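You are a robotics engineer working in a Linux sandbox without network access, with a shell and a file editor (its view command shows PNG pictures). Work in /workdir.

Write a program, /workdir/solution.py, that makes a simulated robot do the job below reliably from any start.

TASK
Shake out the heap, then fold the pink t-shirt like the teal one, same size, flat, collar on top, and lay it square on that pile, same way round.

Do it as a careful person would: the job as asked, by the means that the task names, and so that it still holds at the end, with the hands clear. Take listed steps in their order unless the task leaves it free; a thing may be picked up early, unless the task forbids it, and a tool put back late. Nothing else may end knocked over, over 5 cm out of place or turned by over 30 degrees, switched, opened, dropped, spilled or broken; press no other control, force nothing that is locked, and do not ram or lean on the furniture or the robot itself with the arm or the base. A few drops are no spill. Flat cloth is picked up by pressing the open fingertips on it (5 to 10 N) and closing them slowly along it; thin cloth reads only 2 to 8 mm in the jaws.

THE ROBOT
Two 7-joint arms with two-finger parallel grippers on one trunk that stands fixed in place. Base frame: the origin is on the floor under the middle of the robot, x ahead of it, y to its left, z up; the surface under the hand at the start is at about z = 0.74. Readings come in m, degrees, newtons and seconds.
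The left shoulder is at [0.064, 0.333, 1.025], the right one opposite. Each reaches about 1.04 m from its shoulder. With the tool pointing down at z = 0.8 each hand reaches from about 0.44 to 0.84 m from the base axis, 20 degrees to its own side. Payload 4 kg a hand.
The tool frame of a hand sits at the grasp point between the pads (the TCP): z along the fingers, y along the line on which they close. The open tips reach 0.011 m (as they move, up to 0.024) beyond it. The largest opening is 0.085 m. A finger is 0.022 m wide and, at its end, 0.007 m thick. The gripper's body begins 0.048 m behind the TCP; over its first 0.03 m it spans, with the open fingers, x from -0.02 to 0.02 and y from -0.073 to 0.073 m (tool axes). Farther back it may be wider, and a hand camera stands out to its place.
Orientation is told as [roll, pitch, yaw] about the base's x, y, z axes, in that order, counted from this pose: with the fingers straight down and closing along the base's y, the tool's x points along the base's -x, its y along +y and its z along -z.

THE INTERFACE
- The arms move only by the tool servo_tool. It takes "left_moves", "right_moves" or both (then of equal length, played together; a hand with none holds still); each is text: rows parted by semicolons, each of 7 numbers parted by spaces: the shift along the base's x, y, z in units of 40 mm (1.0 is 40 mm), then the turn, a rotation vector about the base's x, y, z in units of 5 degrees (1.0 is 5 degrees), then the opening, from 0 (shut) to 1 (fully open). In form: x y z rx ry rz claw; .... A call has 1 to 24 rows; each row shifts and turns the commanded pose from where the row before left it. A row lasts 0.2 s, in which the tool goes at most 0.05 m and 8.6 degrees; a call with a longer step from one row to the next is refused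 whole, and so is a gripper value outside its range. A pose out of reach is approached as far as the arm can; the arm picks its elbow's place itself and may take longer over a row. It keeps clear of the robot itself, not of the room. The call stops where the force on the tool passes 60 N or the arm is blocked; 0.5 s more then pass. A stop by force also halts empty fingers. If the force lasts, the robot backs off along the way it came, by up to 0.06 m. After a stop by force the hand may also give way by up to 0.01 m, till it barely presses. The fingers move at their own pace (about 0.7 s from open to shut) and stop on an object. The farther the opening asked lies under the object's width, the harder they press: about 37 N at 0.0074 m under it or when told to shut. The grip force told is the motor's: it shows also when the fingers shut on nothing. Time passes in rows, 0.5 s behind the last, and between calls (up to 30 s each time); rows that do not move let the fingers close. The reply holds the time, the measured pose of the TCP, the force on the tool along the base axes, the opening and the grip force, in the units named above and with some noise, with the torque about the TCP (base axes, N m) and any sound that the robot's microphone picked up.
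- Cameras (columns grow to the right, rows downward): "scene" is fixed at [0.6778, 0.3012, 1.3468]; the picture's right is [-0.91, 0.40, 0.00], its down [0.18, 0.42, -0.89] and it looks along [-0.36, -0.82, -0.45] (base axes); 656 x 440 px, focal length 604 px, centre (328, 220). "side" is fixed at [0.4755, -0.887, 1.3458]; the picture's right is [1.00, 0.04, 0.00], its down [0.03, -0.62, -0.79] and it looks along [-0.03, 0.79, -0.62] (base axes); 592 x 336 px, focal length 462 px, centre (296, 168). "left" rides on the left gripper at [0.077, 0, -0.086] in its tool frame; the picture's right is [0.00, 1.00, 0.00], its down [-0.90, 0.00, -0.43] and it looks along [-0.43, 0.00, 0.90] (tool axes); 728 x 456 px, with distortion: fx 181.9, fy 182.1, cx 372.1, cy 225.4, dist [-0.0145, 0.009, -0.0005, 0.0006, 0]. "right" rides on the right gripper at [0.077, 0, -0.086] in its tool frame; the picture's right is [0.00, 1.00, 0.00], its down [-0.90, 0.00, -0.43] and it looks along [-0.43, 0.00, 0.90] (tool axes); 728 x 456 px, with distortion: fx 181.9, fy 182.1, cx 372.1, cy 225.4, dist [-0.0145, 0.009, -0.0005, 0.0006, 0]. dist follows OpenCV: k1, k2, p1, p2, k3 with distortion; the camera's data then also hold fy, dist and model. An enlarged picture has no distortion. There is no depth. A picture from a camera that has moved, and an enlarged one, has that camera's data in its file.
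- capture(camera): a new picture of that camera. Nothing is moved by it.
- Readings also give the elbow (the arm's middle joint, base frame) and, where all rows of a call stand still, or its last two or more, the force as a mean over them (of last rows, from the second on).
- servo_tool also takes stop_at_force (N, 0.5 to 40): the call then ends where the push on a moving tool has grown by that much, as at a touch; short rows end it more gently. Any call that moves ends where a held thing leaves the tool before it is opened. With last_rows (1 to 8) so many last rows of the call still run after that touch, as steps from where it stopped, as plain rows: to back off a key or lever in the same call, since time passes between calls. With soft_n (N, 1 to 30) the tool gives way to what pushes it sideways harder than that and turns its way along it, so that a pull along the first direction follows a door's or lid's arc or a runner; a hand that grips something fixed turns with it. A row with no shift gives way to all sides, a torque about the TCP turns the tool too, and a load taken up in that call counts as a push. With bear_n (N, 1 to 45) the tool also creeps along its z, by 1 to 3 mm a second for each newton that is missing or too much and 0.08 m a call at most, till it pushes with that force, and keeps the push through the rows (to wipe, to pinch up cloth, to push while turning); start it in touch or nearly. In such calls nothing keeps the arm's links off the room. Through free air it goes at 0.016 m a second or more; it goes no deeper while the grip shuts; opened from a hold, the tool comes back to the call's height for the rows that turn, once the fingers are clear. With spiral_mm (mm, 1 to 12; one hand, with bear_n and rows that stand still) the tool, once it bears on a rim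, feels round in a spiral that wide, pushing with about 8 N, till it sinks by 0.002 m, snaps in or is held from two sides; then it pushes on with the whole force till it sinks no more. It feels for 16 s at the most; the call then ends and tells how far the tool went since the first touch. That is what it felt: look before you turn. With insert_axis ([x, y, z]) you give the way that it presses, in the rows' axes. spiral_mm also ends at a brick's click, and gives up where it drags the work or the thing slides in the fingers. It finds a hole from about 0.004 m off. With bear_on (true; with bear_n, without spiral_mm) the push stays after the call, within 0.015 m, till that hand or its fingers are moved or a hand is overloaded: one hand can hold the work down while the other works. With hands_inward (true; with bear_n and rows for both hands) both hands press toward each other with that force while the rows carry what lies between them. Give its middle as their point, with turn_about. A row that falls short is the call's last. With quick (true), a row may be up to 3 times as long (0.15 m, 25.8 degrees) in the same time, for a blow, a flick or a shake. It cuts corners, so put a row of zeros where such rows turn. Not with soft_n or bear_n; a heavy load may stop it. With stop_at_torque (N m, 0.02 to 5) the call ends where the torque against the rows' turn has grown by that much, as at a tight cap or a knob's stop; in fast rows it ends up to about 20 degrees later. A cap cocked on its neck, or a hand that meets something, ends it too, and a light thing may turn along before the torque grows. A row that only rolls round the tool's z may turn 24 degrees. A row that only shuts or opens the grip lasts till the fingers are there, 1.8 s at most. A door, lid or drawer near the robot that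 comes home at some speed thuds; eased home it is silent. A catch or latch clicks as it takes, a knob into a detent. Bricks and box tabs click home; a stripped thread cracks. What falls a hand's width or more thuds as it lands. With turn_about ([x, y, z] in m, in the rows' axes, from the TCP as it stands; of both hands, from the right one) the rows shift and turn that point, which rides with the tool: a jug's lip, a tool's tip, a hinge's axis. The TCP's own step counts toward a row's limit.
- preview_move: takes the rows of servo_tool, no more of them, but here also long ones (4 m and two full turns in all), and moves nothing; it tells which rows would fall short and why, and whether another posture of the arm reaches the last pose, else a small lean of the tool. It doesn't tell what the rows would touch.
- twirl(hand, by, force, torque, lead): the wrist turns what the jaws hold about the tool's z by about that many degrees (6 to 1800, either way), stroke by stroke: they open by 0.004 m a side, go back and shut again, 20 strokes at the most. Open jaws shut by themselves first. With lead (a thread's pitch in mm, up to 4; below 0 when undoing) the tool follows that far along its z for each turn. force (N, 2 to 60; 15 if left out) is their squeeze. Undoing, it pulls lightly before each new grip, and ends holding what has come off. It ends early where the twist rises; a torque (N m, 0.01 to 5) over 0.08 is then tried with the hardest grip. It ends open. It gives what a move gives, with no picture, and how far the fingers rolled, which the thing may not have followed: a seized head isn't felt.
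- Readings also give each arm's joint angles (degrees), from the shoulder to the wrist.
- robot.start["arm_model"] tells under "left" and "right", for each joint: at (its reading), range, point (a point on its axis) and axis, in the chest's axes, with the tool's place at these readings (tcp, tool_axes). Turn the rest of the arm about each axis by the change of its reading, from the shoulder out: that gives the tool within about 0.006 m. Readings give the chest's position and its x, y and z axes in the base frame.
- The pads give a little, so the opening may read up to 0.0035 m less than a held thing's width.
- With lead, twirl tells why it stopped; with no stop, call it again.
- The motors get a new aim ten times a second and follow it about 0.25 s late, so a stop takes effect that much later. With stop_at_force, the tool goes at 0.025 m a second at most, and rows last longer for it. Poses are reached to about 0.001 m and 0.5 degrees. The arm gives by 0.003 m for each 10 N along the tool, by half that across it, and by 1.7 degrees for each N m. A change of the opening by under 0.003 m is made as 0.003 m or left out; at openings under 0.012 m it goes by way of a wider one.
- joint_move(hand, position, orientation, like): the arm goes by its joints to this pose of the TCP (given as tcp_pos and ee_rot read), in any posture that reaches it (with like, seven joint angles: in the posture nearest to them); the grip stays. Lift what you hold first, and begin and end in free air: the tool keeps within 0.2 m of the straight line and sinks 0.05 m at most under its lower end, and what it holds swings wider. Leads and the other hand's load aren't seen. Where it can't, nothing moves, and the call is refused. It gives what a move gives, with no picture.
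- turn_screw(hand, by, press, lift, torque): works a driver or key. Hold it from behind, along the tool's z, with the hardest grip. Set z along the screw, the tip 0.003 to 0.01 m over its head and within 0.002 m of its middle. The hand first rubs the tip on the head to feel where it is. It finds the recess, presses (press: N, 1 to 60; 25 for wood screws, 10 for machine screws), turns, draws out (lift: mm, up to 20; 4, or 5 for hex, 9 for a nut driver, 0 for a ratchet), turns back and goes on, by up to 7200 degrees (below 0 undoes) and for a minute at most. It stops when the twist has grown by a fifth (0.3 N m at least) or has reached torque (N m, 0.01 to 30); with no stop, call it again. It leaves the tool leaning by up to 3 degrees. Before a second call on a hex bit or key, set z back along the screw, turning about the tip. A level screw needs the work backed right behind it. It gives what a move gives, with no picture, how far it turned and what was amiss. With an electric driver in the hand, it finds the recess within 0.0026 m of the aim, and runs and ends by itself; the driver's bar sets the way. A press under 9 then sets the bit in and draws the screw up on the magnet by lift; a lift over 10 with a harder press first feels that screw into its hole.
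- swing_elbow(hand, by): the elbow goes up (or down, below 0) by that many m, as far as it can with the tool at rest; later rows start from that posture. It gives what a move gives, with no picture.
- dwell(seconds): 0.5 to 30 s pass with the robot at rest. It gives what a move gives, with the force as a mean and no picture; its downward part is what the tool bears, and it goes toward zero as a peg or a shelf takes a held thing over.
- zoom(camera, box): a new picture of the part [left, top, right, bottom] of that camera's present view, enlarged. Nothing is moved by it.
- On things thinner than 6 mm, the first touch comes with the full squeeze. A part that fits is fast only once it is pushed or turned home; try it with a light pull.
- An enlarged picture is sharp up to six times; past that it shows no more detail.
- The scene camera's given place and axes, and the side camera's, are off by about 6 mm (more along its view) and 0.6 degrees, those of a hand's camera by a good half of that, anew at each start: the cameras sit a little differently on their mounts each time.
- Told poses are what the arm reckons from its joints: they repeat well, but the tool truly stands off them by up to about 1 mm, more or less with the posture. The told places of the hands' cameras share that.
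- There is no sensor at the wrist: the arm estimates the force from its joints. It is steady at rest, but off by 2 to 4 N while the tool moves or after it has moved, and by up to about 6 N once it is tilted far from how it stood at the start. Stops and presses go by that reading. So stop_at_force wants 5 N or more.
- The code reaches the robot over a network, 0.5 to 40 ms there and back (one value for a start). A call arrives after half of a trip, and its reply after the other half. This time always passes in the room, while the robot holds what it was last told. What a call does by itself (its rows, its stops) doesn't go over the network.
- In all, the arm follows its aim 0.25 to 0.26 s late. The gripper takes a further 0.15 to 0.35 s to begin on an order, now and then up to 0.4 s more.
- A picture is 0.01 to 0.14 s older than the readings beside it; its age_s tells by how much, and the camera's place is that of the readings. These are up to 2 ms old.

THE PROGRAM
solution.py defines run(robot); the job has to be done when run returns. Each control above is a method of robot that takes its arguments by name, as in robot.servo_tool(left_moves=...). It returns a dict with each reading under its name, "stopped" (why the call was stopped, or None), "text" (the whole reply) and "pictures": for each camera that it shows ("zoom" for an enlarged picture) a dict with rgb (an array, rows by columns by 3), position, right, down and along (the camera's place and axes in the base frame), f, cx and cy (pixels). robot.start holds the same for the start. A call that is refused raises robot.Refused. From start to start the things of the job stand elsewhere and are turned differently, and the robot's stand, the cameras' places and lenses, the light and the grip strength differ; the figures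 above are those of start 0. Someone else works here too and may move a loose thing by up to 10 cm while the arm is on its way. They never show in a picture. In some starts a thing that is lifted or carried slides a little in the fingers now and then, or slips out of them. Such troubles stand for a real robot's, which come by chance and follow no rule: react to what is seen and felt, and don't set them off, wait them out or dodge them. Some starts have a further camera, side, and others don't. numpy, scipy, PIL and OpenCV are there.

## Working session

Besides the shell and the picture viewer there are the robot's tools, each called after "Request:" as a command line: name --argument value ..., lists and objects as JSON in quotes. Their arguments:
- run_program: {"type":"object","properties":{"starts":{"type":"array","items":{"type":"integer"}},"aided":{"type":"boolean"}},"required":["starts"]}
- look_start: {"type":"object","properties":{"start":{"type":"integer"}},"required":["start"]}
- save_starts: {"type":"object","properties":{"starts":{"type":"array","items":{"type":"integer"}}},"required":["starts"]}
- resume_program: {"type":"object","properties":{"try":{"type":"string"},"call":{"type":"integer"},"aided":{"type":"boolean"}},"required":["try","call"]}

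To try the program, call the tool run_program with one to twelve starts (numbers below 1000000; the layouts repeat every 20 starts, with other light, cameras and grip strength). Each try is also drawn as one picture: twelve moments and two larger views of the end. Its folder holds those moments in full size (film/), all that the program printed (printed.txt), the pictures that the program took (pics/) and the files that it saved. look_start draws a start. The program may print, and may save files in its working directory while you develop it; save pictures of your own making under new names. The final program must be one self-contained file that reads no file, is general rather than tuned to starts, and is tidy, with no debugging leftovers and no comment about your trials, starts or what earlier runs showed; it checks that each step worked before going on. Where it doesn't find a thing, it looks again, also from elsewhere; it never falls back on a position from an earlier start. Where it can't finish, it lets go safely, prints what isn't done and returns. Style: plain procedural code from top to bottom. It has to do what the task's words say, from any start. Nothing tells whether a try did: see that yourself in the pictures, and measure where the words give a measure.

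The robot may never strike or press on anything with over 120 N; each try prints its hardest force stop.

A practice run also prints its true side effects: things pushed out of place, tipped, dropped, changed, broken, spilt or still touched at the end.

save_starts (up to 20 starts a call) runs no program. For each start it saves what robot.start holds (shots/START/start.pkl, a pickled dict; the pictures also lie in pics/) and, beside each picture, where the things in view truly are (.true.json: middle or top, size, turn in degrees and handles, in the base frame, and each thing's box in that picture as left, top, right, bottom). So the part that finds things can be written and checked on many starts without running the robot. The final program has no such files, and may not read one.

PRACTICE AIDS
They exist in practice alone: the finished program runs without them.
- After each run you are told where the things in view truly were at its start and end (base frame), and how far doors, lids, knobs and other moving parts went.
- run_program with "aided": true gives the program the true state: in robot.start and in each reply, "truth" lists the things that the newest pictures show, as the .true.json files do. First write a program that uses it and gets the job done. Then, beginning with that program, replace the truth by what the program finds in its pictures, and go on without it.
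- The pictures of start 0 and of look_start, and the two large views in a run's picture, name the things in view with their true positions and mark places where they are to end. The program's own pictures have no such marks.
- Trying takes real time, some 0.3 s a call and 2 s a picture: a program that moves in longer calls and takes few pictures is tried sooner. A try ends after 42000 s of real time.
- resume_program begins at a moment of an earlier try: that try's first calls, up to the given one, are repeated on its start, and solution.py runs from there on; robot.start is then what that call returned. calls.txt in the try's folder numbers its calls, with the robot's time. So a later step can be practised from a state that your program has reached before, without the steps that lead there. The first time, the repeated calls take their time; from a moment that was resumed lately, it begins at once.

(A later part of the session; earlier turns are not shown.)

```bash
    return cv2.GaussianBlur(a.astype(np.float32), (0, 0), sigma)


def colours(camera, points):
    pixels = project(camera, points)
    return cv2.remap(blur(camera["rgb"], 0.3 + camera["f"] / 1500), pixels[..., 0], pixels[..., 1], cv2.INTER_LINEAR)


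def picture(hand, box=None):
    if box is None:
        reply = now["robot"].capture(camera=hand)
    else:
        reply = now["robot"].zoom(camera=hand, box=[int(v) for v in box])
    now["truth"] = reply.get("truth")  #D
    return reply["pictures"][hand if box is None else "zoom"]


def snap(hand, tag):  #D
    picture(hand); log("   pic", sorted(os.listdir("pics"))[-1], tag, {k: v for k, v in truth().items() if k in ("own_corners", "neck", "lies_open")})  #D


def is_pink(rgb):
    rgb = blur(rgb, 0.6) + 4
    red, yellow = np.log(rgb[..., 0] / rgb[..., 1]), np.log(rgb[..., 1] / rgb[..., 2])
    return (red - yellow > 0.2) & (red > 0.25) & (red < 1.0) & (yellow < 0.3) & (rgb[..., 0] > 35)


def is_teal(rgb):
    rgb = blur(rgb, 0.6) + 4
    return (np.log(rgb[..., 1] / rgb[..., 0]) > 0.2) & (rgb[..., 1] > 25)


def solid(mask):
    """The largest patch of a mask, with its holes filled."""
    mask = cv2.morphologyEx(mask.astype(np.uint8), cv2.MORPH_CLOSE, np.ones((3, 3), np.uint8))
    rims = cv2.findContours(mask, cv2.RETR_EXTERNAL, cv2.CHAIN_APPROX_SIMPLE)[0]
    patch = np.zeros(mask.shape, np.uint8)
    if rims:
        cv2.drawContours(patch, [max(rims, key=cv2.contourArea)], -1, 1, -1)
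    return patch > 0


def depth_in(mask):
    """How far each cell lies inside the mask; below zero outside it."""
    mask = mask.astype(np.uint8)
    inside, outside = (np.minimum(cv2.distanceTransform(m, cv2.DIST_L2, 5), 999) for m in (mask, 1 - mask))
    return RES * (inside - outside + 0.5 - mask)


def at(chart, spots, *more):
    spots = np.asarray(spots)
    rows = np.clip(((spots.real - X0) / RES + 0.5).astype(int), 0, NX - 1)
    columns = np.clip(((spots.imag - Y0) / RES + 0.5).astype(int), 0, NY - 1)
    return chart[(rows, columns, *more)]


def slope(chart):
    along_x, along_y = np.gradient(chart)
    return along_x + 1j * along_y


def plan_view(hand, height, colour, tiles=2):
    """The table from straight above, enlarged where the thing of that colour lies."""
    plane = np.dstack([GX, GY, np.full_like(GX, height)])
    whole = picture(hand)
    log("   pic", sorted(os.listdir("pics"))[-1], "plan")  #D
    keep_truth = now["truth"]  #D
    view = colours(whole, plane)
    found = solid(colour(view) & (GX > 0.14))
    if found.sum() < 500:
        raise Trouble("a shirt is not in view")
    pixels = project(whole, plane[found])
    limit = np.array(whole["rgb"].shape[1::-1])
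    cuts = np.linspace(np.maximum(pixels.min(0) - 10, 0), np.minimum(pixels.max(0) + 10, limit), tiles + 1)
    for i, j in np.ndindex(tiles, tiles):
        box = np.clip([[cuts[i, 0] - 4, cuts[j, 1] - 4], [cuts[i + 1, 0] + 4, cuts[j + 1, 1] + 4]], 0, limit)
        close = picture(hand, box.ravel())
        pixels = project(close, plane)
        shown = ((pixels > 2) & (pixels < np.array(close["rgb"].shape[1::-1]) - 3)).all(-1)
        sharp = colours(close, plane)[shown]
        view[shown] = sharp * np.median((view[shown] + 1) / (sharp + 1), axis=0)
    now["truth"] = keep_truth  #D
    return view


def read(view, colour):
    """A shirt's outline, the run of its knitted ribs, and its seams and edges."""
    mask = solid(colour(view) & (GX > 0.14))
    depth = depth_in(mask)
    inner = depth > 0.005
    light = np.log(view.sum(2) + 10)
    fine = (blur(light, 0.8) - blur(light * inner, 3) / (blur(inner, 3) + 1e-6)) * inner
    across = slope(np.clip(fine, -0.02, 0.02)) ** 2 * inner
    ribs = -blur(across, 6) / (blur(abs(across), 6) + 1e-9)
    rise = slope(blur(light, 0.9))
    bend_x, bend_y = slope(rise.real), slope(rise.imag)
    ridge = bend_x.real - bend_y.imag + 2j * bend_x.imag
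    dark = (bend_x.real + bend_y.imag + abs(ridge)) / 2 * (depth > 0.006)
    crossing = np.clip((dark - 0.008) / 0.010, 0, 1) * ((unit(ridge) * unit(blur(ribs, 14)).conj()).real > 0.3)
    lines = []
    for run in np.exp(2j * np.pi * np.arange(12) / 12):
        line = np.maximum(dark > 0.025, crossing) * ((-unit(ridge) / run).real > 0.7)
        lines.append(blur(cv2.dilate(np.clip(2 * blur(line, 1.5), 0, 1), np.ones((7, 7))), 3))
    return {"view": view, "mask": mask, "depth": depth, "out": -unit(slope(blur(depth, 3))), "ribs": ribs,
            "dark": dark, "ridge": unit(ridge), "lines": np.dstack(lines), "spots": GRID[::16, ::16][mask[::16, ::16]]}


def look_at_shirt(height=0.004, tiles=2):
    for hand in HANDS:
        to_lookout(hand)
    return read(plan_view("right", now["table"] + height, is_pink, tiles), is_pink)


def rectangle(mask):
    """Middle, direction of the long side (away from the robot), length and width of a patch."""
    spots = GRID[mask]
    corners = cv2.boxPoints(cv2.minAreaRect(np.c_[spots.real, spots.imag].astype(np.float32))) @ [1, 1j]
    short, long = sorted(np.diff(corners)[:2], key=abs)
    return corners.mean(), unit(long) * np.sign(long.real), abs(long), abs(short)


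def find_pile():
    view = plan_view("left", now["top"], is_teal, 1)
    seen = read(view, is_teal)
    middle, axis, length, width = rectangle(seen["mask"])
    now["pile"] = {"middle": middle, "axis": axis, "length": length, "width": width}
    now["edge"] = np.clip(GRID[seen["mask"]].imag.min() - 0.03, -0.31, -0.20)
    keep("pile", seen); log("  pile", middle, degrees(axis), length, width, now["edge"], truth("teal"))  #D


def hanging_length(hand):
    """How far the shirt hangs down from the right hand, as this hand's camera sees it."""
    camera = picture(hand)
    log("   pic", sorted(os.listdir("pics"))[-1], "hang", {k: v for k, v in truth().items() if k in ("own_corners", "neck", "lies_open")})  #D
    top = here("right")
    side = xyz(1j * unit(complex(*(top - camera["position"])[:2])), 0)
    across, drop = np.meshgrid(np.arange(-0.25, 0.25, 0.004), np.arange(0, top[2] - now["table"], 0.004))
    mask = solid(is_pink(colours(camera, top + across[..., None] * side - drop[..., None] * [0, 0, 1])))
    return drop[mask].max() if mask.sum() > 50 else 0.35


# ---------------------------------------------------------------- telling how the shirt lies

def dots(corners, gap=0.02):
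    """Points along one side of the shirt, and the way outward at each."""
    points, out = [], []
    for a, b in zip(corners, corners[1:]):
        count = max(1, round(abs(b - a) / gap))
        points += list(a + (b - a) * (np.arange(count) + 0.5) / count)
        out += [1j * unit(b - a)] * count
    return np.array(points), np.array(out)


def both_sides(points):
    return np.r_[points, np.conj(points)]


def drawing(half):
    corners = np.r_[half, np.conj(half)[::-1]] + SHEET
    mask = np.zeros((NX, NY), np.uint8)
    cv2.fillPoly(mask, [np.round(np.c_[corners.imag - Y0, corners.real - X0] / RES).astype(np.int32)], 1)
    return depth_in(mask)


WHOLE = drawing(OUTLINE)
LOOSE = drawing([HEM, 0.3 + 0.247j, 0.3 + 0.33j, 0.55 + 0.38j, 0.68 + 0.33j, COLLAR, NAPE])
BODY = GRID[::16, ::16][drawing([HEM, ARMPIT, SHOULDER, NECK, COLLAR, NAPE])[::16, ::16] > 0.005] - SHEET
RIM, RIM_OUT = map(both_sides, dots(OUTLINE))
STITCH = both_sides(dots([0.015 + 0j, 0.015 + 0.24j])[0])


def mirror(spots, crease):
    """Mirror in a crease: a point on it and the way from it to where the cloth lies."""
    return crease[0] - crease[1] ** 2 * np.conj(spots - crease[0])


def beside(spots, crease):
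    return ((spots - crease[0]) / crease[1]).real


def laid(points, directions, origin, axis, crease):
    """Where points of the shirt, and directions at them, lie when it is folded once."""
    spots = origin + axis * points
    over = beside(spots, crease) < 0
    return (np.where(over, mirror(spots, crease), spots),
            np.where(over, -crease[1] ** 2 * np.conj(axis * directions), axis * directions))


def line_at(seen, spots, run):
    return at(seen["lines"], spots, np.round(np.angle(run * run) / (2 * np.pi) * 12).astype(int) % 12)


def on_outline(seen, spots, out, slack):
    return np.exp(-(at(seen["depth"], spots) / slack) ** 2) * np.clip((at(seen["out"], spots) / out).real - 0.8, 0, 1) / 0.2


def likeness(seen, origin, axis, hidden, crease, slack):
    """How well shirts that are folded once, with some cloth hidden in the crease, match the view."""
    origin, axis, hidden = origin[:, None], axis[:, None], hidden[:, None]
    fold = (crease[0] - hidden * crease[1], crease[1])
    spots = laid(BODY, 1, origin, axis, fold)[0]
    spilt = np.clip(-at(seen["depth"], spots) / 0.025 - 0.2, 0, 1) * (beside(spots, crease) > 0)
    ribs, covered = unit(at(seen["ribs"], seen["spots"])), -1
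    for spots, run in ((seen["spots"], axis), (mirror(seen["spots"], fold), fold[1] ** 2 * np.conj(axis))):
        points = (spots - origin) / axis + SHEET
        alike = np.clip((ribs / run ** 2).real - 0.6, 0, 1) / 0.4
        covered = np.maximum(covered, np.where(at(WHOLE, points) > -0.01, alike, np.clip(at(LOOSE, points) / 0.03, -1, 0)))
    spots, out = laid(RIM, RIM_OUT, origin, axis, fold)
    inner = 0.7 * line_at(seen, spots, 1j * out) * (at(seen["depth"], spots) > 0.02)
    rim = np.maximum(on_outline(seen, spots, out, slack), inner) * (beside(spots, crease) > 0.02)
    hem = line_at(seen, *laid(STITCH, 1j, origin, axis, fold))
    return (0.032 ** 2 * (5 * covered.sum(1) - 12 * spilt.sum(1))
            + 0.012 * (rim.sum(1) + hem.sum(1)) - 3 * hidden[:, 0])


def fit_shirt(seen, crease):
    """The best place for a shirt that is folded once, about where the hands laid it down."""
    spots = GRID[seen["mask"]]
    ends = []
    for half in np.array_split(spots[np.argsort((spots / crease[1]).imag)], 2):
        ends.append(half[np.argsort(beside(half, crease))[:len(half) // 25]].mean())
    inward = unit(1j * (ends[0] - ends[1]))
    inward = unit(inward + crease[1]) if (inward / crease[1]).real > 0.97 else crease[1]
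    crease = (np.mean(ends) - 0.008 * inward, inward)
    ribs = unit(seen["ribs"][seen["depth"] > 0.015][::20])
    runs = np.exp(1j * np.radians(np.arange(0, 180, 3)))
    main = runs[((ribs[:, None] / runs ** 2).real > 0.9).sum(0).argmax()]
    shifts = np.arange(-0.27, 0.28, 0.03)
    shifts = (shifts[:, None] + 1j * shifts).ravel()
    moves = np.array(list(np.ndindex(3, 3, 3, 3))) - 1
    best = {"score": -9}
    for run in main * np.exp(1j * np.radians([-7, 0, 7, 173, 180, 187])):
        origins = seen["spots"].mean() + shifts - 0.35 * run
        scores = likeness(seen, origins, np.full(len(shifts), run), np.full(len(shifts), 0.015), crease, 0.025)
        for _ in range(2):
            origin, axis, hidden = origins[scores.argmax()], run, 0.015
            scores[abs(origins - origin) < 0.09] = -9
            for step in (0.016, 0.016, 0.008, 0.008, 0.004, 0.004, 0.002):
                axes = axis * np.exp(3j * step * moves[:, 2])
                tries = (origin + 0.35 * (axis - axes) + step * (moves[:, 0] + 1j * moves[:, 1]),
                         axes, np.clip(hidden + step * moves[:, 3], 0, 0.07))
                score = likeness(seen, *tries, crease, 0.015)
                origin, axis, hidden = (t[score.argmax()] for t in tries)
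            if score.max() > best["score"]:
                best = {"score": score.max(), "origin": origin, "axis": axis, "crease": crease,
                        "fold": (crease[0] - hidden * inward, inward)}
    if beside(best["origin"] + 0.35 * best["axis"], best["fold"]) < 0:
        best["origin"], best["axis"] = mirror(best["origin"], best["fold"]), -inward ** 2 * np.conj(best["axis"])
    return best


def on_table(fit, points, directions=1):
    return laid(points, directions, fit["origin"], fit["axis"], fit["fold"])


def sided(points, side):
    return np.real(points) + 1j * side * np.imag(points)


def top_edge(out):
    """The point of the shoulder line that lies this far out from the middle."""
    return np.interp(out, np.imag([NECK, SHOULDER, SLEEVE]), np.real([NECK, SHOULDER, SLEEVE])) + 1j * out


def just_inside(seen, spot, inset):
    for _ in range(3):
        spot = spot + at(seen["out"], spot) * (at(seen["depth"], spot) - inset)
    return complex(spot)


def free_hold(seen, fit, point, inward):
    """Where to pinch this point of the rim, and how doubtful it is that nothing else lies there."""
    spot, run = on_table(fit, point + 0.016 * inward)
    hold = just_inside(seen, spot, 0.014)
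    other = (mirror(fit["origin"] + fit["axis"] * point, fit["fold"]) - fit["origin"]) / fit["axis"]
    doubt = abs(hold - spot) / 0.03
    if abs(other - point) > 0.14:
        doubt += 4 * (at(WHOLE, other + SHEET) > -0.02) + 0.7 * (at(LOOSE, other + SHEET) > 0)
        doubt += (at(seen["ribs"], just_inside(seen, spot, 0.035)) / run ** 2).real < 0.3
    return hold, doubt


def side_holds(seen, fit):
    """The best two places to lift the shirt by one side: one on the hem, one on the shoulder line."""
    best, least = None, 3.2
    for side in (1, -1):
        hems = [(sided(1j * out, side), sided(inward, side), extra)
                for out, inward, extra in ((0.247, 1 - 1j, 0), (0.19, 1, 0.4), (0.14, 1, 0.8))]
        tops = [(sided(top_edge(out), side), sided(inward, side), extra)
                for out, inward, extra in ((0.185, -1, 0), (0.14, -1, 0.3), (0.24, -1, 0.3), (0.30, -1, 0.6), (0.362, -0.6 - 1.2j, 0.7))]
        for hem in hems:
            for top in tops:
                (a, doubt_a), (b, doubt_b) = free_hold(seen, fit, *hem[:2]), free_hold(seen, fit, *top[:2])
                pair = [(a, hem[0] + 0.016 * hem[1]), (b, top[0] + 0.016 * top[1])]
                pair.sort(key=lambda hold: -hold[0].imag)
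                doubt = doubt_a + doubt_b + hem[2] + top[2] + 0.5 * (beside(a, fit["crease"]) < 0.1) + 0.5 * (beside(b, fit["crease"]) < 0.1)
                if doubt < least and all(reaches(h, hold[0]) for h, hold in zip(HANDS, pair)):
                    best, least = dict(zip(HANDS, pair)), doubt
    log("  side holds", least, best)  #D
    return best


def open_side(fit):
    return 1 if beside(fit["origin"] + fit["axis"] * (0.3 + 0.1j), fit["fold"]) > beside(fit["origin"] + fit["axis"] * 0.3, fit["fold"]) else -1


def lies_flat(seen, fit):
    """Whether the hem, the collar and the side away from the crease all lie where they should."""
    side, shares = open_side(fit), []
    for corners in ([-0.1j, HEM], [HEM, 0.33 + HEM], [SHOULDER, NECK], [COLLAR, 0.66 + 0.04j, NAPE, 0.66 - 0.04j, np.conj(COLLAR)]):
        points, out = dots(corners, 0.01)
        shares.append(on_outline(seen, *on_table(fit, sided(points, side), sided(out, side)), 0.02).mean())
    clear = beside(fit["origin"] + fit["axis"] * sided(np.array([-0.06j, 0.66 - 0.08j]), side), fit["crease"]).min()
    log("  flat", np.array(shares), clear)  #D
    return min(shares) > 0.45 and np.mean(shares) > 0.62 and clear > 0


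def neckline(seen, nape, axis):
    """How plainly the deep seam of a front neckline shows below this nape, from 0 to 1."""
    across = np.arange(-0.03, 0.031, 0.004)
    points = -np.arange(0.040, 0.105, RES)[:, None] + 8 * across ** 2 + 1j * across
    spots = nape + axis * points
    seam = np.clip(at(seen["dark"], spots) / 0.012, 0, 1) * ((at(seen["ridge"], spots) / axis ** 2).real > 0.3)
    return float(cv2.dilate(seam, np.ones((5, 1))).mean(1).max())


def best_tip(seen, avoid):
    """A corner of the shirt that sticks out, is smooth, and was not held last."""
    rim = (seen["depth"] > 0) & (seen["depth"] < 0.003) & (GX > 0.22)
    bulk = blur(seen["mask"], 14)
    smooth = abs(blur(seen["ribs"] * seen["mask"], 14)) / (bulk + 1e-6)
    spots = GRID[rim]
    worth = 0.4 * smooth[rim] - 3 * bulk[rim] + 1.5 * abs(spots - seen["spots"].mean())
    for spot, weight in avoid:
        worth -= weight * np.exp(-(abs(spots - spot) / 0.15) ** 2)
    for spot in spots[np.argsort(-worth)]:
        if reaches("right", spot):
            return tip_hold(seen["mask"], spot)
    raise Trouble("the shirt is out of reach")


def tip_hold(mask, tip):
    spots = GRID[mask]
    inward = unit(spots[abs(spots - tip) < 0.06].mean() - tip)
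    return tip + 0.02 * inward, inward


def heading_along(hand, spot, direction):
    """The heading along this direction, or against it, that comes easiest to the hand."""
    easy = degrees(outward(hand, spot))
    return easy + np.clip((degrees(direction) - easy + 90) % 180 - 90, -55, 55)


# ---------------------------------------------------------------- shaking out

def aloft(hand, spot, height, tilt=None):
    return way(xyz(spot, now["table"] + height), degrees(outward(hand, spot)), tilt, 0)


def hang_up(height):
    """Lift what the right hand holds, shake it, and tell how long it hangs."""
    spot = complex(*here("right")[:2])
    high = 0.54 - 0.52j
    swing = 0.06 * unit(outward("right", high))
    move({"right": [aloft("right", (spot + high) / 2, 0.3), aloft("right", high, height, 55)]
          + [aloft("right", high - swing + k * swing, height - 0.04 * abs(k - 1)) for k in (-1, 1, -1, 1)]
          + [aloft("right", high, height)] * 2}, 0.135, tag="hang")
    check_hold(["right"])
    return hanging_length("left")


def lay_bundle(length):
    """Lay the hanging shirt down in a row, and tell where it was held."""
    start = 0.5 + 1j * (now["edge"] - 0.14)
    end = start - 1j * min(length, 0.6)
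    move({"right": [aloft("right", start, length + 0.01, 30), aloft("right", end, 0.06, 10)]}, 0.1, tag="bundle")
    let_go({"right": -1j}, 0.9)
    return end


def stretch(span, longest):
    """Part the hands till the cloth between them is just taut."""
    while True:
        along = (here("left") - here("right")) / span
        pull = (np.array(now["right_ft_force"]) - now["left_ft_force"]) @ along / 2
        log("  span", span, "pull", pull)  #D
        if pull > 2.8 or span + 0.01 > longest:
            return span - np.clip((pull - 3) * 0.008, 0, 0.04)
        more = min(0.03, longest - span)
        move({"right": [way(here("right") - more * along)]}, tag="stretch")
        span += more


def abreast(x, y, span, height, heading, tilt):
    """Waypoints for both hands, the left one at x, y and the right one span to the right of it."""
    return [way([x, y - shift, now["table"] + height], heading, tilt, 0) for shift in (0, span)]


def together(*pairs):
    return dict(zip(HANDS, zip(*pairs)))


def spread_by_ends(length):
    """Take the lowest corner with the left hand, stretch the shirt and lay it away from the robot."""
    foot = 0.46 + 1j * (now["edge"] - 0.11)
    move({"right": [aloft("right", foot, length, 60), aloft("right", foot + 0.07 - 0.2j, length - 0.22, 50)],
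          "left": [way([0.5, -0.03, now["table"] + 0.36], -55, 55), way(xyz(foot - 0.04 + 0.12j, now["table"] + 0.25), -62, 28, 0, 0.8)]}, 0.09, tag="drag")
    mask = solid(is_pink(colours(picture("left"), np.dstack([GX, GY, np.full_like(GX, now["table"] + 0.004)]))))
    log("   pic", sorted(os.listdir("pics"))[-1], "tip", {k: v for k, v in truth().items() if k in ("own_corners", "neck", "lies_open")})  #D
    if not mask.any():
        raise Trouble("the low end is not in view")
    spots = GRID[mask]
    lead = (spots / unit(-0.3 + 1j)).real
    spot, inward = tip_hold(mask, spots[lead > lead.max() - 0.006].mean())
    log("  tip", spot, inward)  #D
    if abs(spot - foot) > 0.2 or not reaches("left", spot):
        raise Trouble("the low end did not come down on the table")
    pinch({"left": (spot, heading_along("left", spot, inward), 0)}, 0.5, over=0.02)
    snap("left", "tip held")  #D
    span, y = length - 0.11, now["edge"] - 0.02
    move(together([way([0.42, y, now["table"] + 0.3], -62, 25), way([0.48, y - span + 0.12, now["table"] + 0.56], -50, 55)],
                  abreast(0.36, y, span, 0.6, -68, 55)), 0.11, tag="spread")
    check_hold(HANDS)
    span = stretch(span, min(length + 0.03, 0.8))
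    ends = [0.67 + 1j * y]
    ends.append(next(e for e in ends[0] - 1j * span * np.exp(-1j * np.radians(np.arange(40))) if reaches("right", e + 0.02)))
    move(together(abreast(0.25, y, span, 0.52, -72, 50),
                  abreast(0.25, y, span, 0.47, -72, 50),
                  [aloft(h, e, 0.025, 30) for h, e in zip(HANDS, ends)]), 0.08, tag="lay")
    check_hold(HANDS)
    let_go({h: 1 for h in HANDS})
    return ends[0], unit(1j * (ends[0] - ends[1]))


def lay_by_side(holds_, x, exact):
    """Lift the shirt by two points of one side, swing it out and lay it down toward the robot."""
    (a, point_a), (b, point_b) = holds_["left"], holds_["right"]
    line = unit(b - a)
    pinch({h: (spot, degrees(line) if exact else heading_along(h, spot, line), 0) for h, (spot, _) in holds_.items()}, 0.45 if exact else 0.55)
    snap("left", "side held"); snap("right", "side held")  #D
    span = abs(b - a) - (0 if exact else 0.025)
    rim = (both_sides([HEM, SHOULDER, COLLAR]) - point_a) / unit(point_b - point_a)
    y = now["edge"] + max(rim.real.min(), -0.1)
    move(together([way(xyz(s, now["table"] + 0.12)) for s in (a, a + span * line)], abreast(0.40, y, span, 0.62, -75, 55)), 0.11, tag="lift")
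    check_hold(HANDS)
    if not exact:
        span = stretch(span, max(abs(b - a), abs(point_b - point_a)) + 0.02)
    move(together(abreast(0.31, y, span, 0.62, -70, 58), abreast(0.58, y, span, 0.58, -60, 60),
                  abreast(x / 2 + 0.58, y, span, 0.49, -55, 60), abreast(x / 2 + 0.43, y, span, 0.30, -65, 35),
                  abreast(x, y, span, 0.022, -85, 5)), 0.13, tag="swing")
    check_hold(HANDS)
    let_go({h: -1 for h in HANDS})
    return x + 1j * y, 1 + 0j


def shake_out():
    """Work the heap open till the shirt lies flat, front up. Returns the view of it and its place."""
    crease, avoid, hangs = None, [], 0
    for attempt in range(30):
        try:
            now["crease"] = crease  #D
            seen = look_at_shirt(0.004 if crease else 0.015, 2 if crease else 1)
            if crease:
                fit = fit_shirt(seen, crease)
                log("  fit", fit)  #D
                if fit["score"] > 1.0:
                    front = neckline(seen, fit["origin"] + fit["axis"] * NAPE, fit["axis"])
                    log("  front", front)  #D
                    if lies_flat(seen, fit) and front > 0.6 and crease[1].real > 0:
                        return seen, fit
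                    pair = side_holds(seen, fit)
                    if pair:
                        keep("side", seen, fit, [p[0] for p in pair.values()]); late(7000)  #D
                        crease = None
                        crease = lay_by_side(pair, 0.25, False)
                        continue
                avoid = [(spot, 0.5) for spot in now["ends"]] if "ends" in now else []
            move({"left": [way([0.52, -0.04, now["table"] + 0.44], -62, 75)]}, 0.12, tag="watch")
            if attempt == 0 and variant(0, 1):
                spot = GRID[seen["mask"]].mean()
                keep("heap", seen, None, [spot])  #D
                move({"right": [aloft("right", spot, 0.18, 0), way(xyz(spot, now["table"] + 0.035), grip=0.8)]}, 0.06, tag="heap")
                shut(["right"])
            else:
                spot, inward = best_tip(seen, avoid)
                keep("tip", seen, fit if crease else None, [spot]); late(5200)  #D
                pinch({"right": (spot, heading_along("right", spot, inward), 0)}, 0.55, over=0.1)
            crease = None
            length = hang_up(0.72 if attempt == 0 else 0.86)
            hangs += 1
            log("  length", length)  #D
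            if length < (0.68 if hangs < 3 else 0.62):
                avoid = [(lay_bundle(length), 2.0)]
            else:
                crease = spread_by_ends(length)
                now["ends"] = [complex(*here(h)[:2]) for h in HANDS]
        except Trouble as trouble:
            print("Starting this step again:", trouble)
            log("TROUBLE", trouble)  #D
            crease, avoid = None, []
            put_down()
    raise Trouble("the shirt would not lie flat")


def put_down():
    """Lower whatever is held to the table beside the pile, and let go."""
    for hand in HANDS:
        if now["aim"][hand][6] == 0 and not holds(hand):
            move({hand: [way(here(hand) + [0, 0, 0.05 if here(hand)[2] < 1.1 else 0], grip=0.8)]}, tag="empty")
    full = [h for h in HANDS if now["aim"][h][6] == 0]
    if full:
        spots = {"left": 0.42 + 1j * (now["edge"] - 0.08), "right": 0.5 + 1j * (now["edge"] - 0.5)}
        move({h: [way(here(h) + [0, 0, 0.1 if here(h)[2] < 1.0 else 0]), aloft(h, spots[h], 0.08, 15)] for h in full}, 0.08, tag="put down")
        let_go({h: 0 for h in full}, 0.9)
    for hand in HANDS:
        if here(hand)[2] < now["table"] + 0.15:
            move({hand: [way(here(hand) + [0, 0, 0.15], grip=0.8)]}, 0.1, tag="clear")


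# ---------------------------------------------------------------- folding

def fold_side(seen, fit):
    """Lift the shirt by the line of the first fold and lay it face down, with that side on top."""
    side, half = open_side(fit), now["pile"]["width"] / 2
    pair = []
    for point, inward in ((1j * half, 1), (top_edge(half), -1)):
        point = sided(point, side)
        spot = fit["origin"] + fit["axis"] * point
        line = spot + inward * fit["axis"] * np.arange(-0.03, 0.03, 0.001)
        spot = line[np.argmax(at(seen["depth"], line) > 0)]
        pair.append((spot + 0.014 * inward * fit["axis"], point + 0.014 * inward))
    pair.sort(key=lambda hold: -hold[0].imag)
    keep("fold_side", seen, fit, [p[0] for p in pair])  #D
    return lay_by_side(dict(zip(HANDS, pair)), 0.41, True), pair[0][1].real > 0.3


def near_edge(seen, guess):
    """The two ends of the straight edge that lies along the guessed crease: left, right."""
    spots = GRID[seen["mask"] & (abs(beside(GRID, guess)) < 0.07)]
    low, high = np.percentile(spots.imag, [1, 99])
    columns = np.arange(low + 0.04, high - 0.04, 0.01)
    front = np.array([spots.real[abs(spots.imag - y) < 0.004].min() for y in columns])
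    slant = np.polyfit(columns, front, 1)
    keep_ = abs(front - np.polyval(slant, columns)) <= np.percentile(abs(front - np.polyval(slant, columns)), 70)
    slant = np.polyfit(columns[keep_], front[keep_], 1)
    inward = unit(1 - 1j * slant[0])
    local = (spots - slant[1]) / inward
    strip = local.imag[(local.real > 0.008) & (local.real < 0.035)]
    return [slant[1] + inward * 1j * v for v in (strip.max(), strip.min())], inward


def fold_in_half(crease, collar_left):
    """Carry the right end of the folded edge over to its left end."""
    seen = look_at_shirt()
    (left, right), inward = near_edge(seen, crease)
    along = unit(left - right)
    shoulder = top_edge(now["pile"]["width"] / 2).real
    overlap = variant(0.015, 0.028, by=2)
    start = right + 0.016 * along + 0.016 * inward
    end = left + (-overlap if collar_left else overlap) * along - 0.016 * along + 0.016 * inward
    keep("half", seen, None, [left, right, start, end]); log("  edge", left, right, abs(left - right), shoulder)  #D
    pinch({"right": (start, degrees(inward) - 10, 0)}, 0.45)
    snap("right", "end held")  #D
    radius = abs(end - start) / 2
    arc = [way(xyz(start + (end - start) * (1 - np.cos(a)) / 2, now["table"] + 0.025 + 0.72 * radius * np.sin(a)), degrees(inward) - 10, 0, lean)
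           for a, lean in zip(np.radians([25, 55, 90, 125, 155, 180]), (0, 0, 0, 0, 0, 0))]
    move({"right": arc}, 0.06, tag="carry")
    check_hold(["right"])
    let_go({"right": along}, 0.45)
    return (left, inward), overlap


def lay_on_pile(crease, collar_left, overlap):
    """Lift the half-folded shirt by its folded edge and lay it on the pile, the loose side tucked under."""
    seen = look_at_shirt(0.008)
    find_pile()
    (left, right), inward = near_edge(seen, crease)
    along = unit(left - right)
    shoulder = crease[0] + (0 if collar_left else overlap) * along
    spots = {"left": shoulder - (overlap + 0.02) * along, "right": right + 0.02 * along}
    spots = {h: s + inward * (0.012 - beside(s, (left, inward))) for h, s in spots.items()}
    keep("lift", seen, None, [left, right, *spots.values()])  #D
    heading = degrees(along)
    pinch({"left": (spots["left"], heading - 12, 0), "right": (spots["right"], heading, 0)}, variant(0.5, 0.65, by=4))
    snap("left", "edge held"); snap("right", "edge held")  #D
    span = abs(spots["left"] - spots["right"]) + 0.003
    pile, table, top = now["pile"], now["table"], now["top"]
    axis, width = pile["axis"], pile["width"]
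    across = axis * (-1j if collar_left else 1j)
    length = abs(shoulder - right) + COLLAR.real - top_edge(width / 2).real
    middle = pile["middle"] + axis * (0.02 + span / 2 - length / 2)
    log("  package", length, span, "collar left", collar_left)  #D

    def hold(centre, direction, height, leans, tilts):
        return [way(xyz(centre + k * span / 2 * direction, height), degrees(direction), t, l)
                for k, t, l in zip((1, -1), tilts, leans)]

    centre = np.mean(list(spots.values()))
    loose = SLEEVE.imag - width / 2
    high = table + width + loose + 0.07
    swung = unit(along + axis)
    move(together(hold(centre + 0.05 * inward, along, table + 0.15, (0, 0), (-10, 0)),
                  hold(centre + 0.08 * inward, along, high, (-30, -30), (-35, 0)),
                  hold(centre + 0.02 * inward, along, high - 0.03, (-30, -30), (-35, 0)),
                  hold(centre + 0.09 * inward, along, high, (-30, -30), (-35, 0)),
                  hold((centre + middle) / 2 + 0.04, swung, high, (-50, -10), (10, 20))), 0.1, tag="lift")
    check_hold(HANDS)
    bend = variant(0.0, 0.015, by=1)
    final = -25 * (1 if not collar_left else -0.4)
    move(together(hold(middle + across * (loose - width / 2), axis, top + width + loose + 0.005, (-40, 25), (50, 20)),
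                  hold(middle + across * (loose - width / 2), axis, top + width + loose, (-40, 25), (50, 20))), 0.08, tag="over pile")
    snap("scene", "over pile")  #D
    move(together(hold(middle - across * (width / 2 + bend), axis, top + width + 0.005, (-30, 15), (30, 0)),
                  hold(middle - across * (width / 2 + bend), axis, top + width, (-30, 15), (30, 0))), tag="flap")
    snap("scene", "flap")  #D
    move(together(hold(middle + across * (width / 2 - 0.012), axis, top + 0.028, (final, final / 2), (0, 0))), tag="panel")
    snap("scene", "panel"); snap("left", "panel")  #D
    check_hold(HANDS)
    let_go({h: across for h in HANDS}, 0.45)


def check_result():
    for hand in HANDS:
        to_lookout(hand)
    seen = read(plan_view("left", now["top"] + 0.012, is_pink, 2), is_pink)
    middle, axis, length, width = rectangle(seen["mask"])
    pile = now["pile"]
    keep("result", seen); log("  result", (middle - pile["middle"]) / pile["axis"], degrees(axis / pile["axis"]), length, width, seen["mask"].sum() * RES ** 2 / length / width)  #D
    print("result", np.round((middle - pile["middle"]) / pile["axis"], 3), round(degrees(axis / pile["axis"])), round(length, 3), round(width, 3))  #D


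def prepare(robot):
    now.update(robot.start, robot=robot, table=0.74, top=0.78)
    now.update(t0=time.time(), last=time.time(), sim=now["time"], kept=0, id=int(os.path.basename(os.getcwd()).split("start")[-1].split("_")[0]))  #D
    chest = np.array(now["chest position"]), np.array(now["chest axes"])
    now["shoulder"] = {h: chest[0] + np.array(now["arm_model"][h]["point"][1]) @ chest[1] for h in HANDS}
    now["aim"] = {h: np.array([0, 0, 0, 0, 0, 0, 1.0]) for h in HANDS}
    for hand in HANDS:
        resume(hand)
        to_lookout(hand)
    find_pile()
    felt = feel_height("right", 0.42 - 0.85j, now["table"]), feel_height("left", now["pile"]["middle"] - 0.05, now["top"])
    now["top"] = 0.779  #D
    to_lookout("left")
    find_pile()


def run(robot):
    try:  #D
        prepare(robot)
        seen, fit = shake_out()
        crease, collar_left = fold_side(seen, fit)
        crease, overlap = fold_in_half(crease, collar_left)
        lay_on_pile(crease, collar_left, overlap)
        check_result()
    except Exception:  #D
        print(traceback.format_exc()[-400:]); log(traceback.format_exc())  #D
        try: put_down(); keep("end", look_at_shirt())  #D
        except Exception: pass  #D
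E
cat > dev/draw.py <<'E'
import sys,pickle,glob; sys.path.insert(0,'/workdir/dev')
import util,numpy as np,cv2
import main as M
def px(p): return (int(round((p.imag-M.Y0)/M.RES)),int(round((p.real-M.X0)/M.RES)))
def show(a,x0=0.12,x1=0.86,y0=-1.15,y1=-0.1):
    return np.ascontiguousarray(a[int((x0-M.X0)/M.RES):int((x1-M.X0)/M.RES),int((y0-M.Y0)/M.RES):int((y1-M.Y0)/M.RES)][::-1,::-1])
def draw(view,fit=None,spots=(),text='',tr=None,box=()):
    im=np.clip(view,0,255).astype(np.uint8).copy()
    if fit:
        q=M.both_sides(M.dots(M.OUTLINE,0.012)[0]); z=M.on_table(fit,q)[0]; over=M.beside(fit['origin']+fit['axis']*q,fit['fold'])<0
        for p,o in zip(z,over): cv2.circle(im,px(p),1,(0,160,0) if o else (0,0,255),-1)
    for p in spots: cv2.circle(im,px(p),5,(255,255,0),1)
    if tr and 'own_corners' in tr:
        for p,c in zip(tr['own_corners']+[tr['neck']],[(0,0,0),(0,0,0),(255,255,255),(255,255,255),(0,255,255)]): cv2.drawMarker(im,px(complex(*p[:2])),c,cv2.MARKER_CROSS,7)
    im=show(im,*box)
    for i,s in enumerate(text.split('\n')): cv2.putText(im,s,(3,14+16*i),0,0.48,(0,0,0),1)
    return im
def kept(f):
    return (cv2.imread(f)[...,::-1].astype(np.float32),)+pickle.load(open(f[:-4]+'.pkl','rb'))
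def setup():
    M.now.update(table=0.74,top=0.779,shoulder={'left':np.array([0.064,0.333,1.025]),'right':np.array([0.064,-0.333,1.025])})
def sheet(runs,n=5,w=None,skip=('pile',),only=None):
    ims=[]
    for r in runs:
        for f in sorted(glob.glob(r+'/v*.png')):
            tag=f.split('/v')[-1][:-4]
            if any(s in tag for s in skip) or (only and not any(s in tag for s in only)): continue
            v,fit,spots,tr,cr=kept(f)
            ims.append(draw(v,fit,spots,r.split('start')[-1]+' '+tag+(f" {fit['score']:.2f}" if fit else '')+(f" open {tr.get('lies_open')}" if tr else ''),tr,(0.12,0.86,-0.75,0.3) if 'result' in tag else ()))
    util.save('/workdir/view/a.png',util.tile(ims,n,w))
if __name__=='__main__': sheet(sys.argv[2:],int(sys.argv[1]),380)
E
cat > /tmp/v.py <<'E'
import sys,pickle,time,os; sys.path.insert(0,'/workdir/dev'); os.chdir('/tmp')
from draw import *
setup(); M.log=lambda *a: None; M.REACH=2
D=pickle.load(open('/tmp/views.pkl','rb')); ims=[]
for key in [(k,'diag') for k in (0,2,3,4,5,6,7,9,11)]+[(6,'final'),(9,'final'),(11,'final')]:
    t0=time.time(); F=M.read(D[key][0],M.is_pink)
    fit=M.fit_shirt(F,(0.25-0.3j,1+0j)); pair=M.side_holds(F,fit) if fit['score']>1 else None
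    sp=[p[0] for p in pair.values()] if pair else [M.best_tip(F,[(0.25-0.25j,.5),(0.25-0.95j,.5)])[0]]
    fr=M.neckline(F,fit['origin']+fit['axis']*M.NAPE,fit['axis'])
    ims.append(draw(F['view'],fit,sp,f'{key} {fit["score"]:.2f} front {fr:.2f} flat {M.lies_flat(F,fit)} {time.time()-t0:.1f}s',D[key][1]))
util.save('/workdir/view/a.png',util.tile(ims,3))
E
time python3 /tmp/v.py
```

```text
real	0m15.857s
user	0m13.883s
sys	0m2.024s
```

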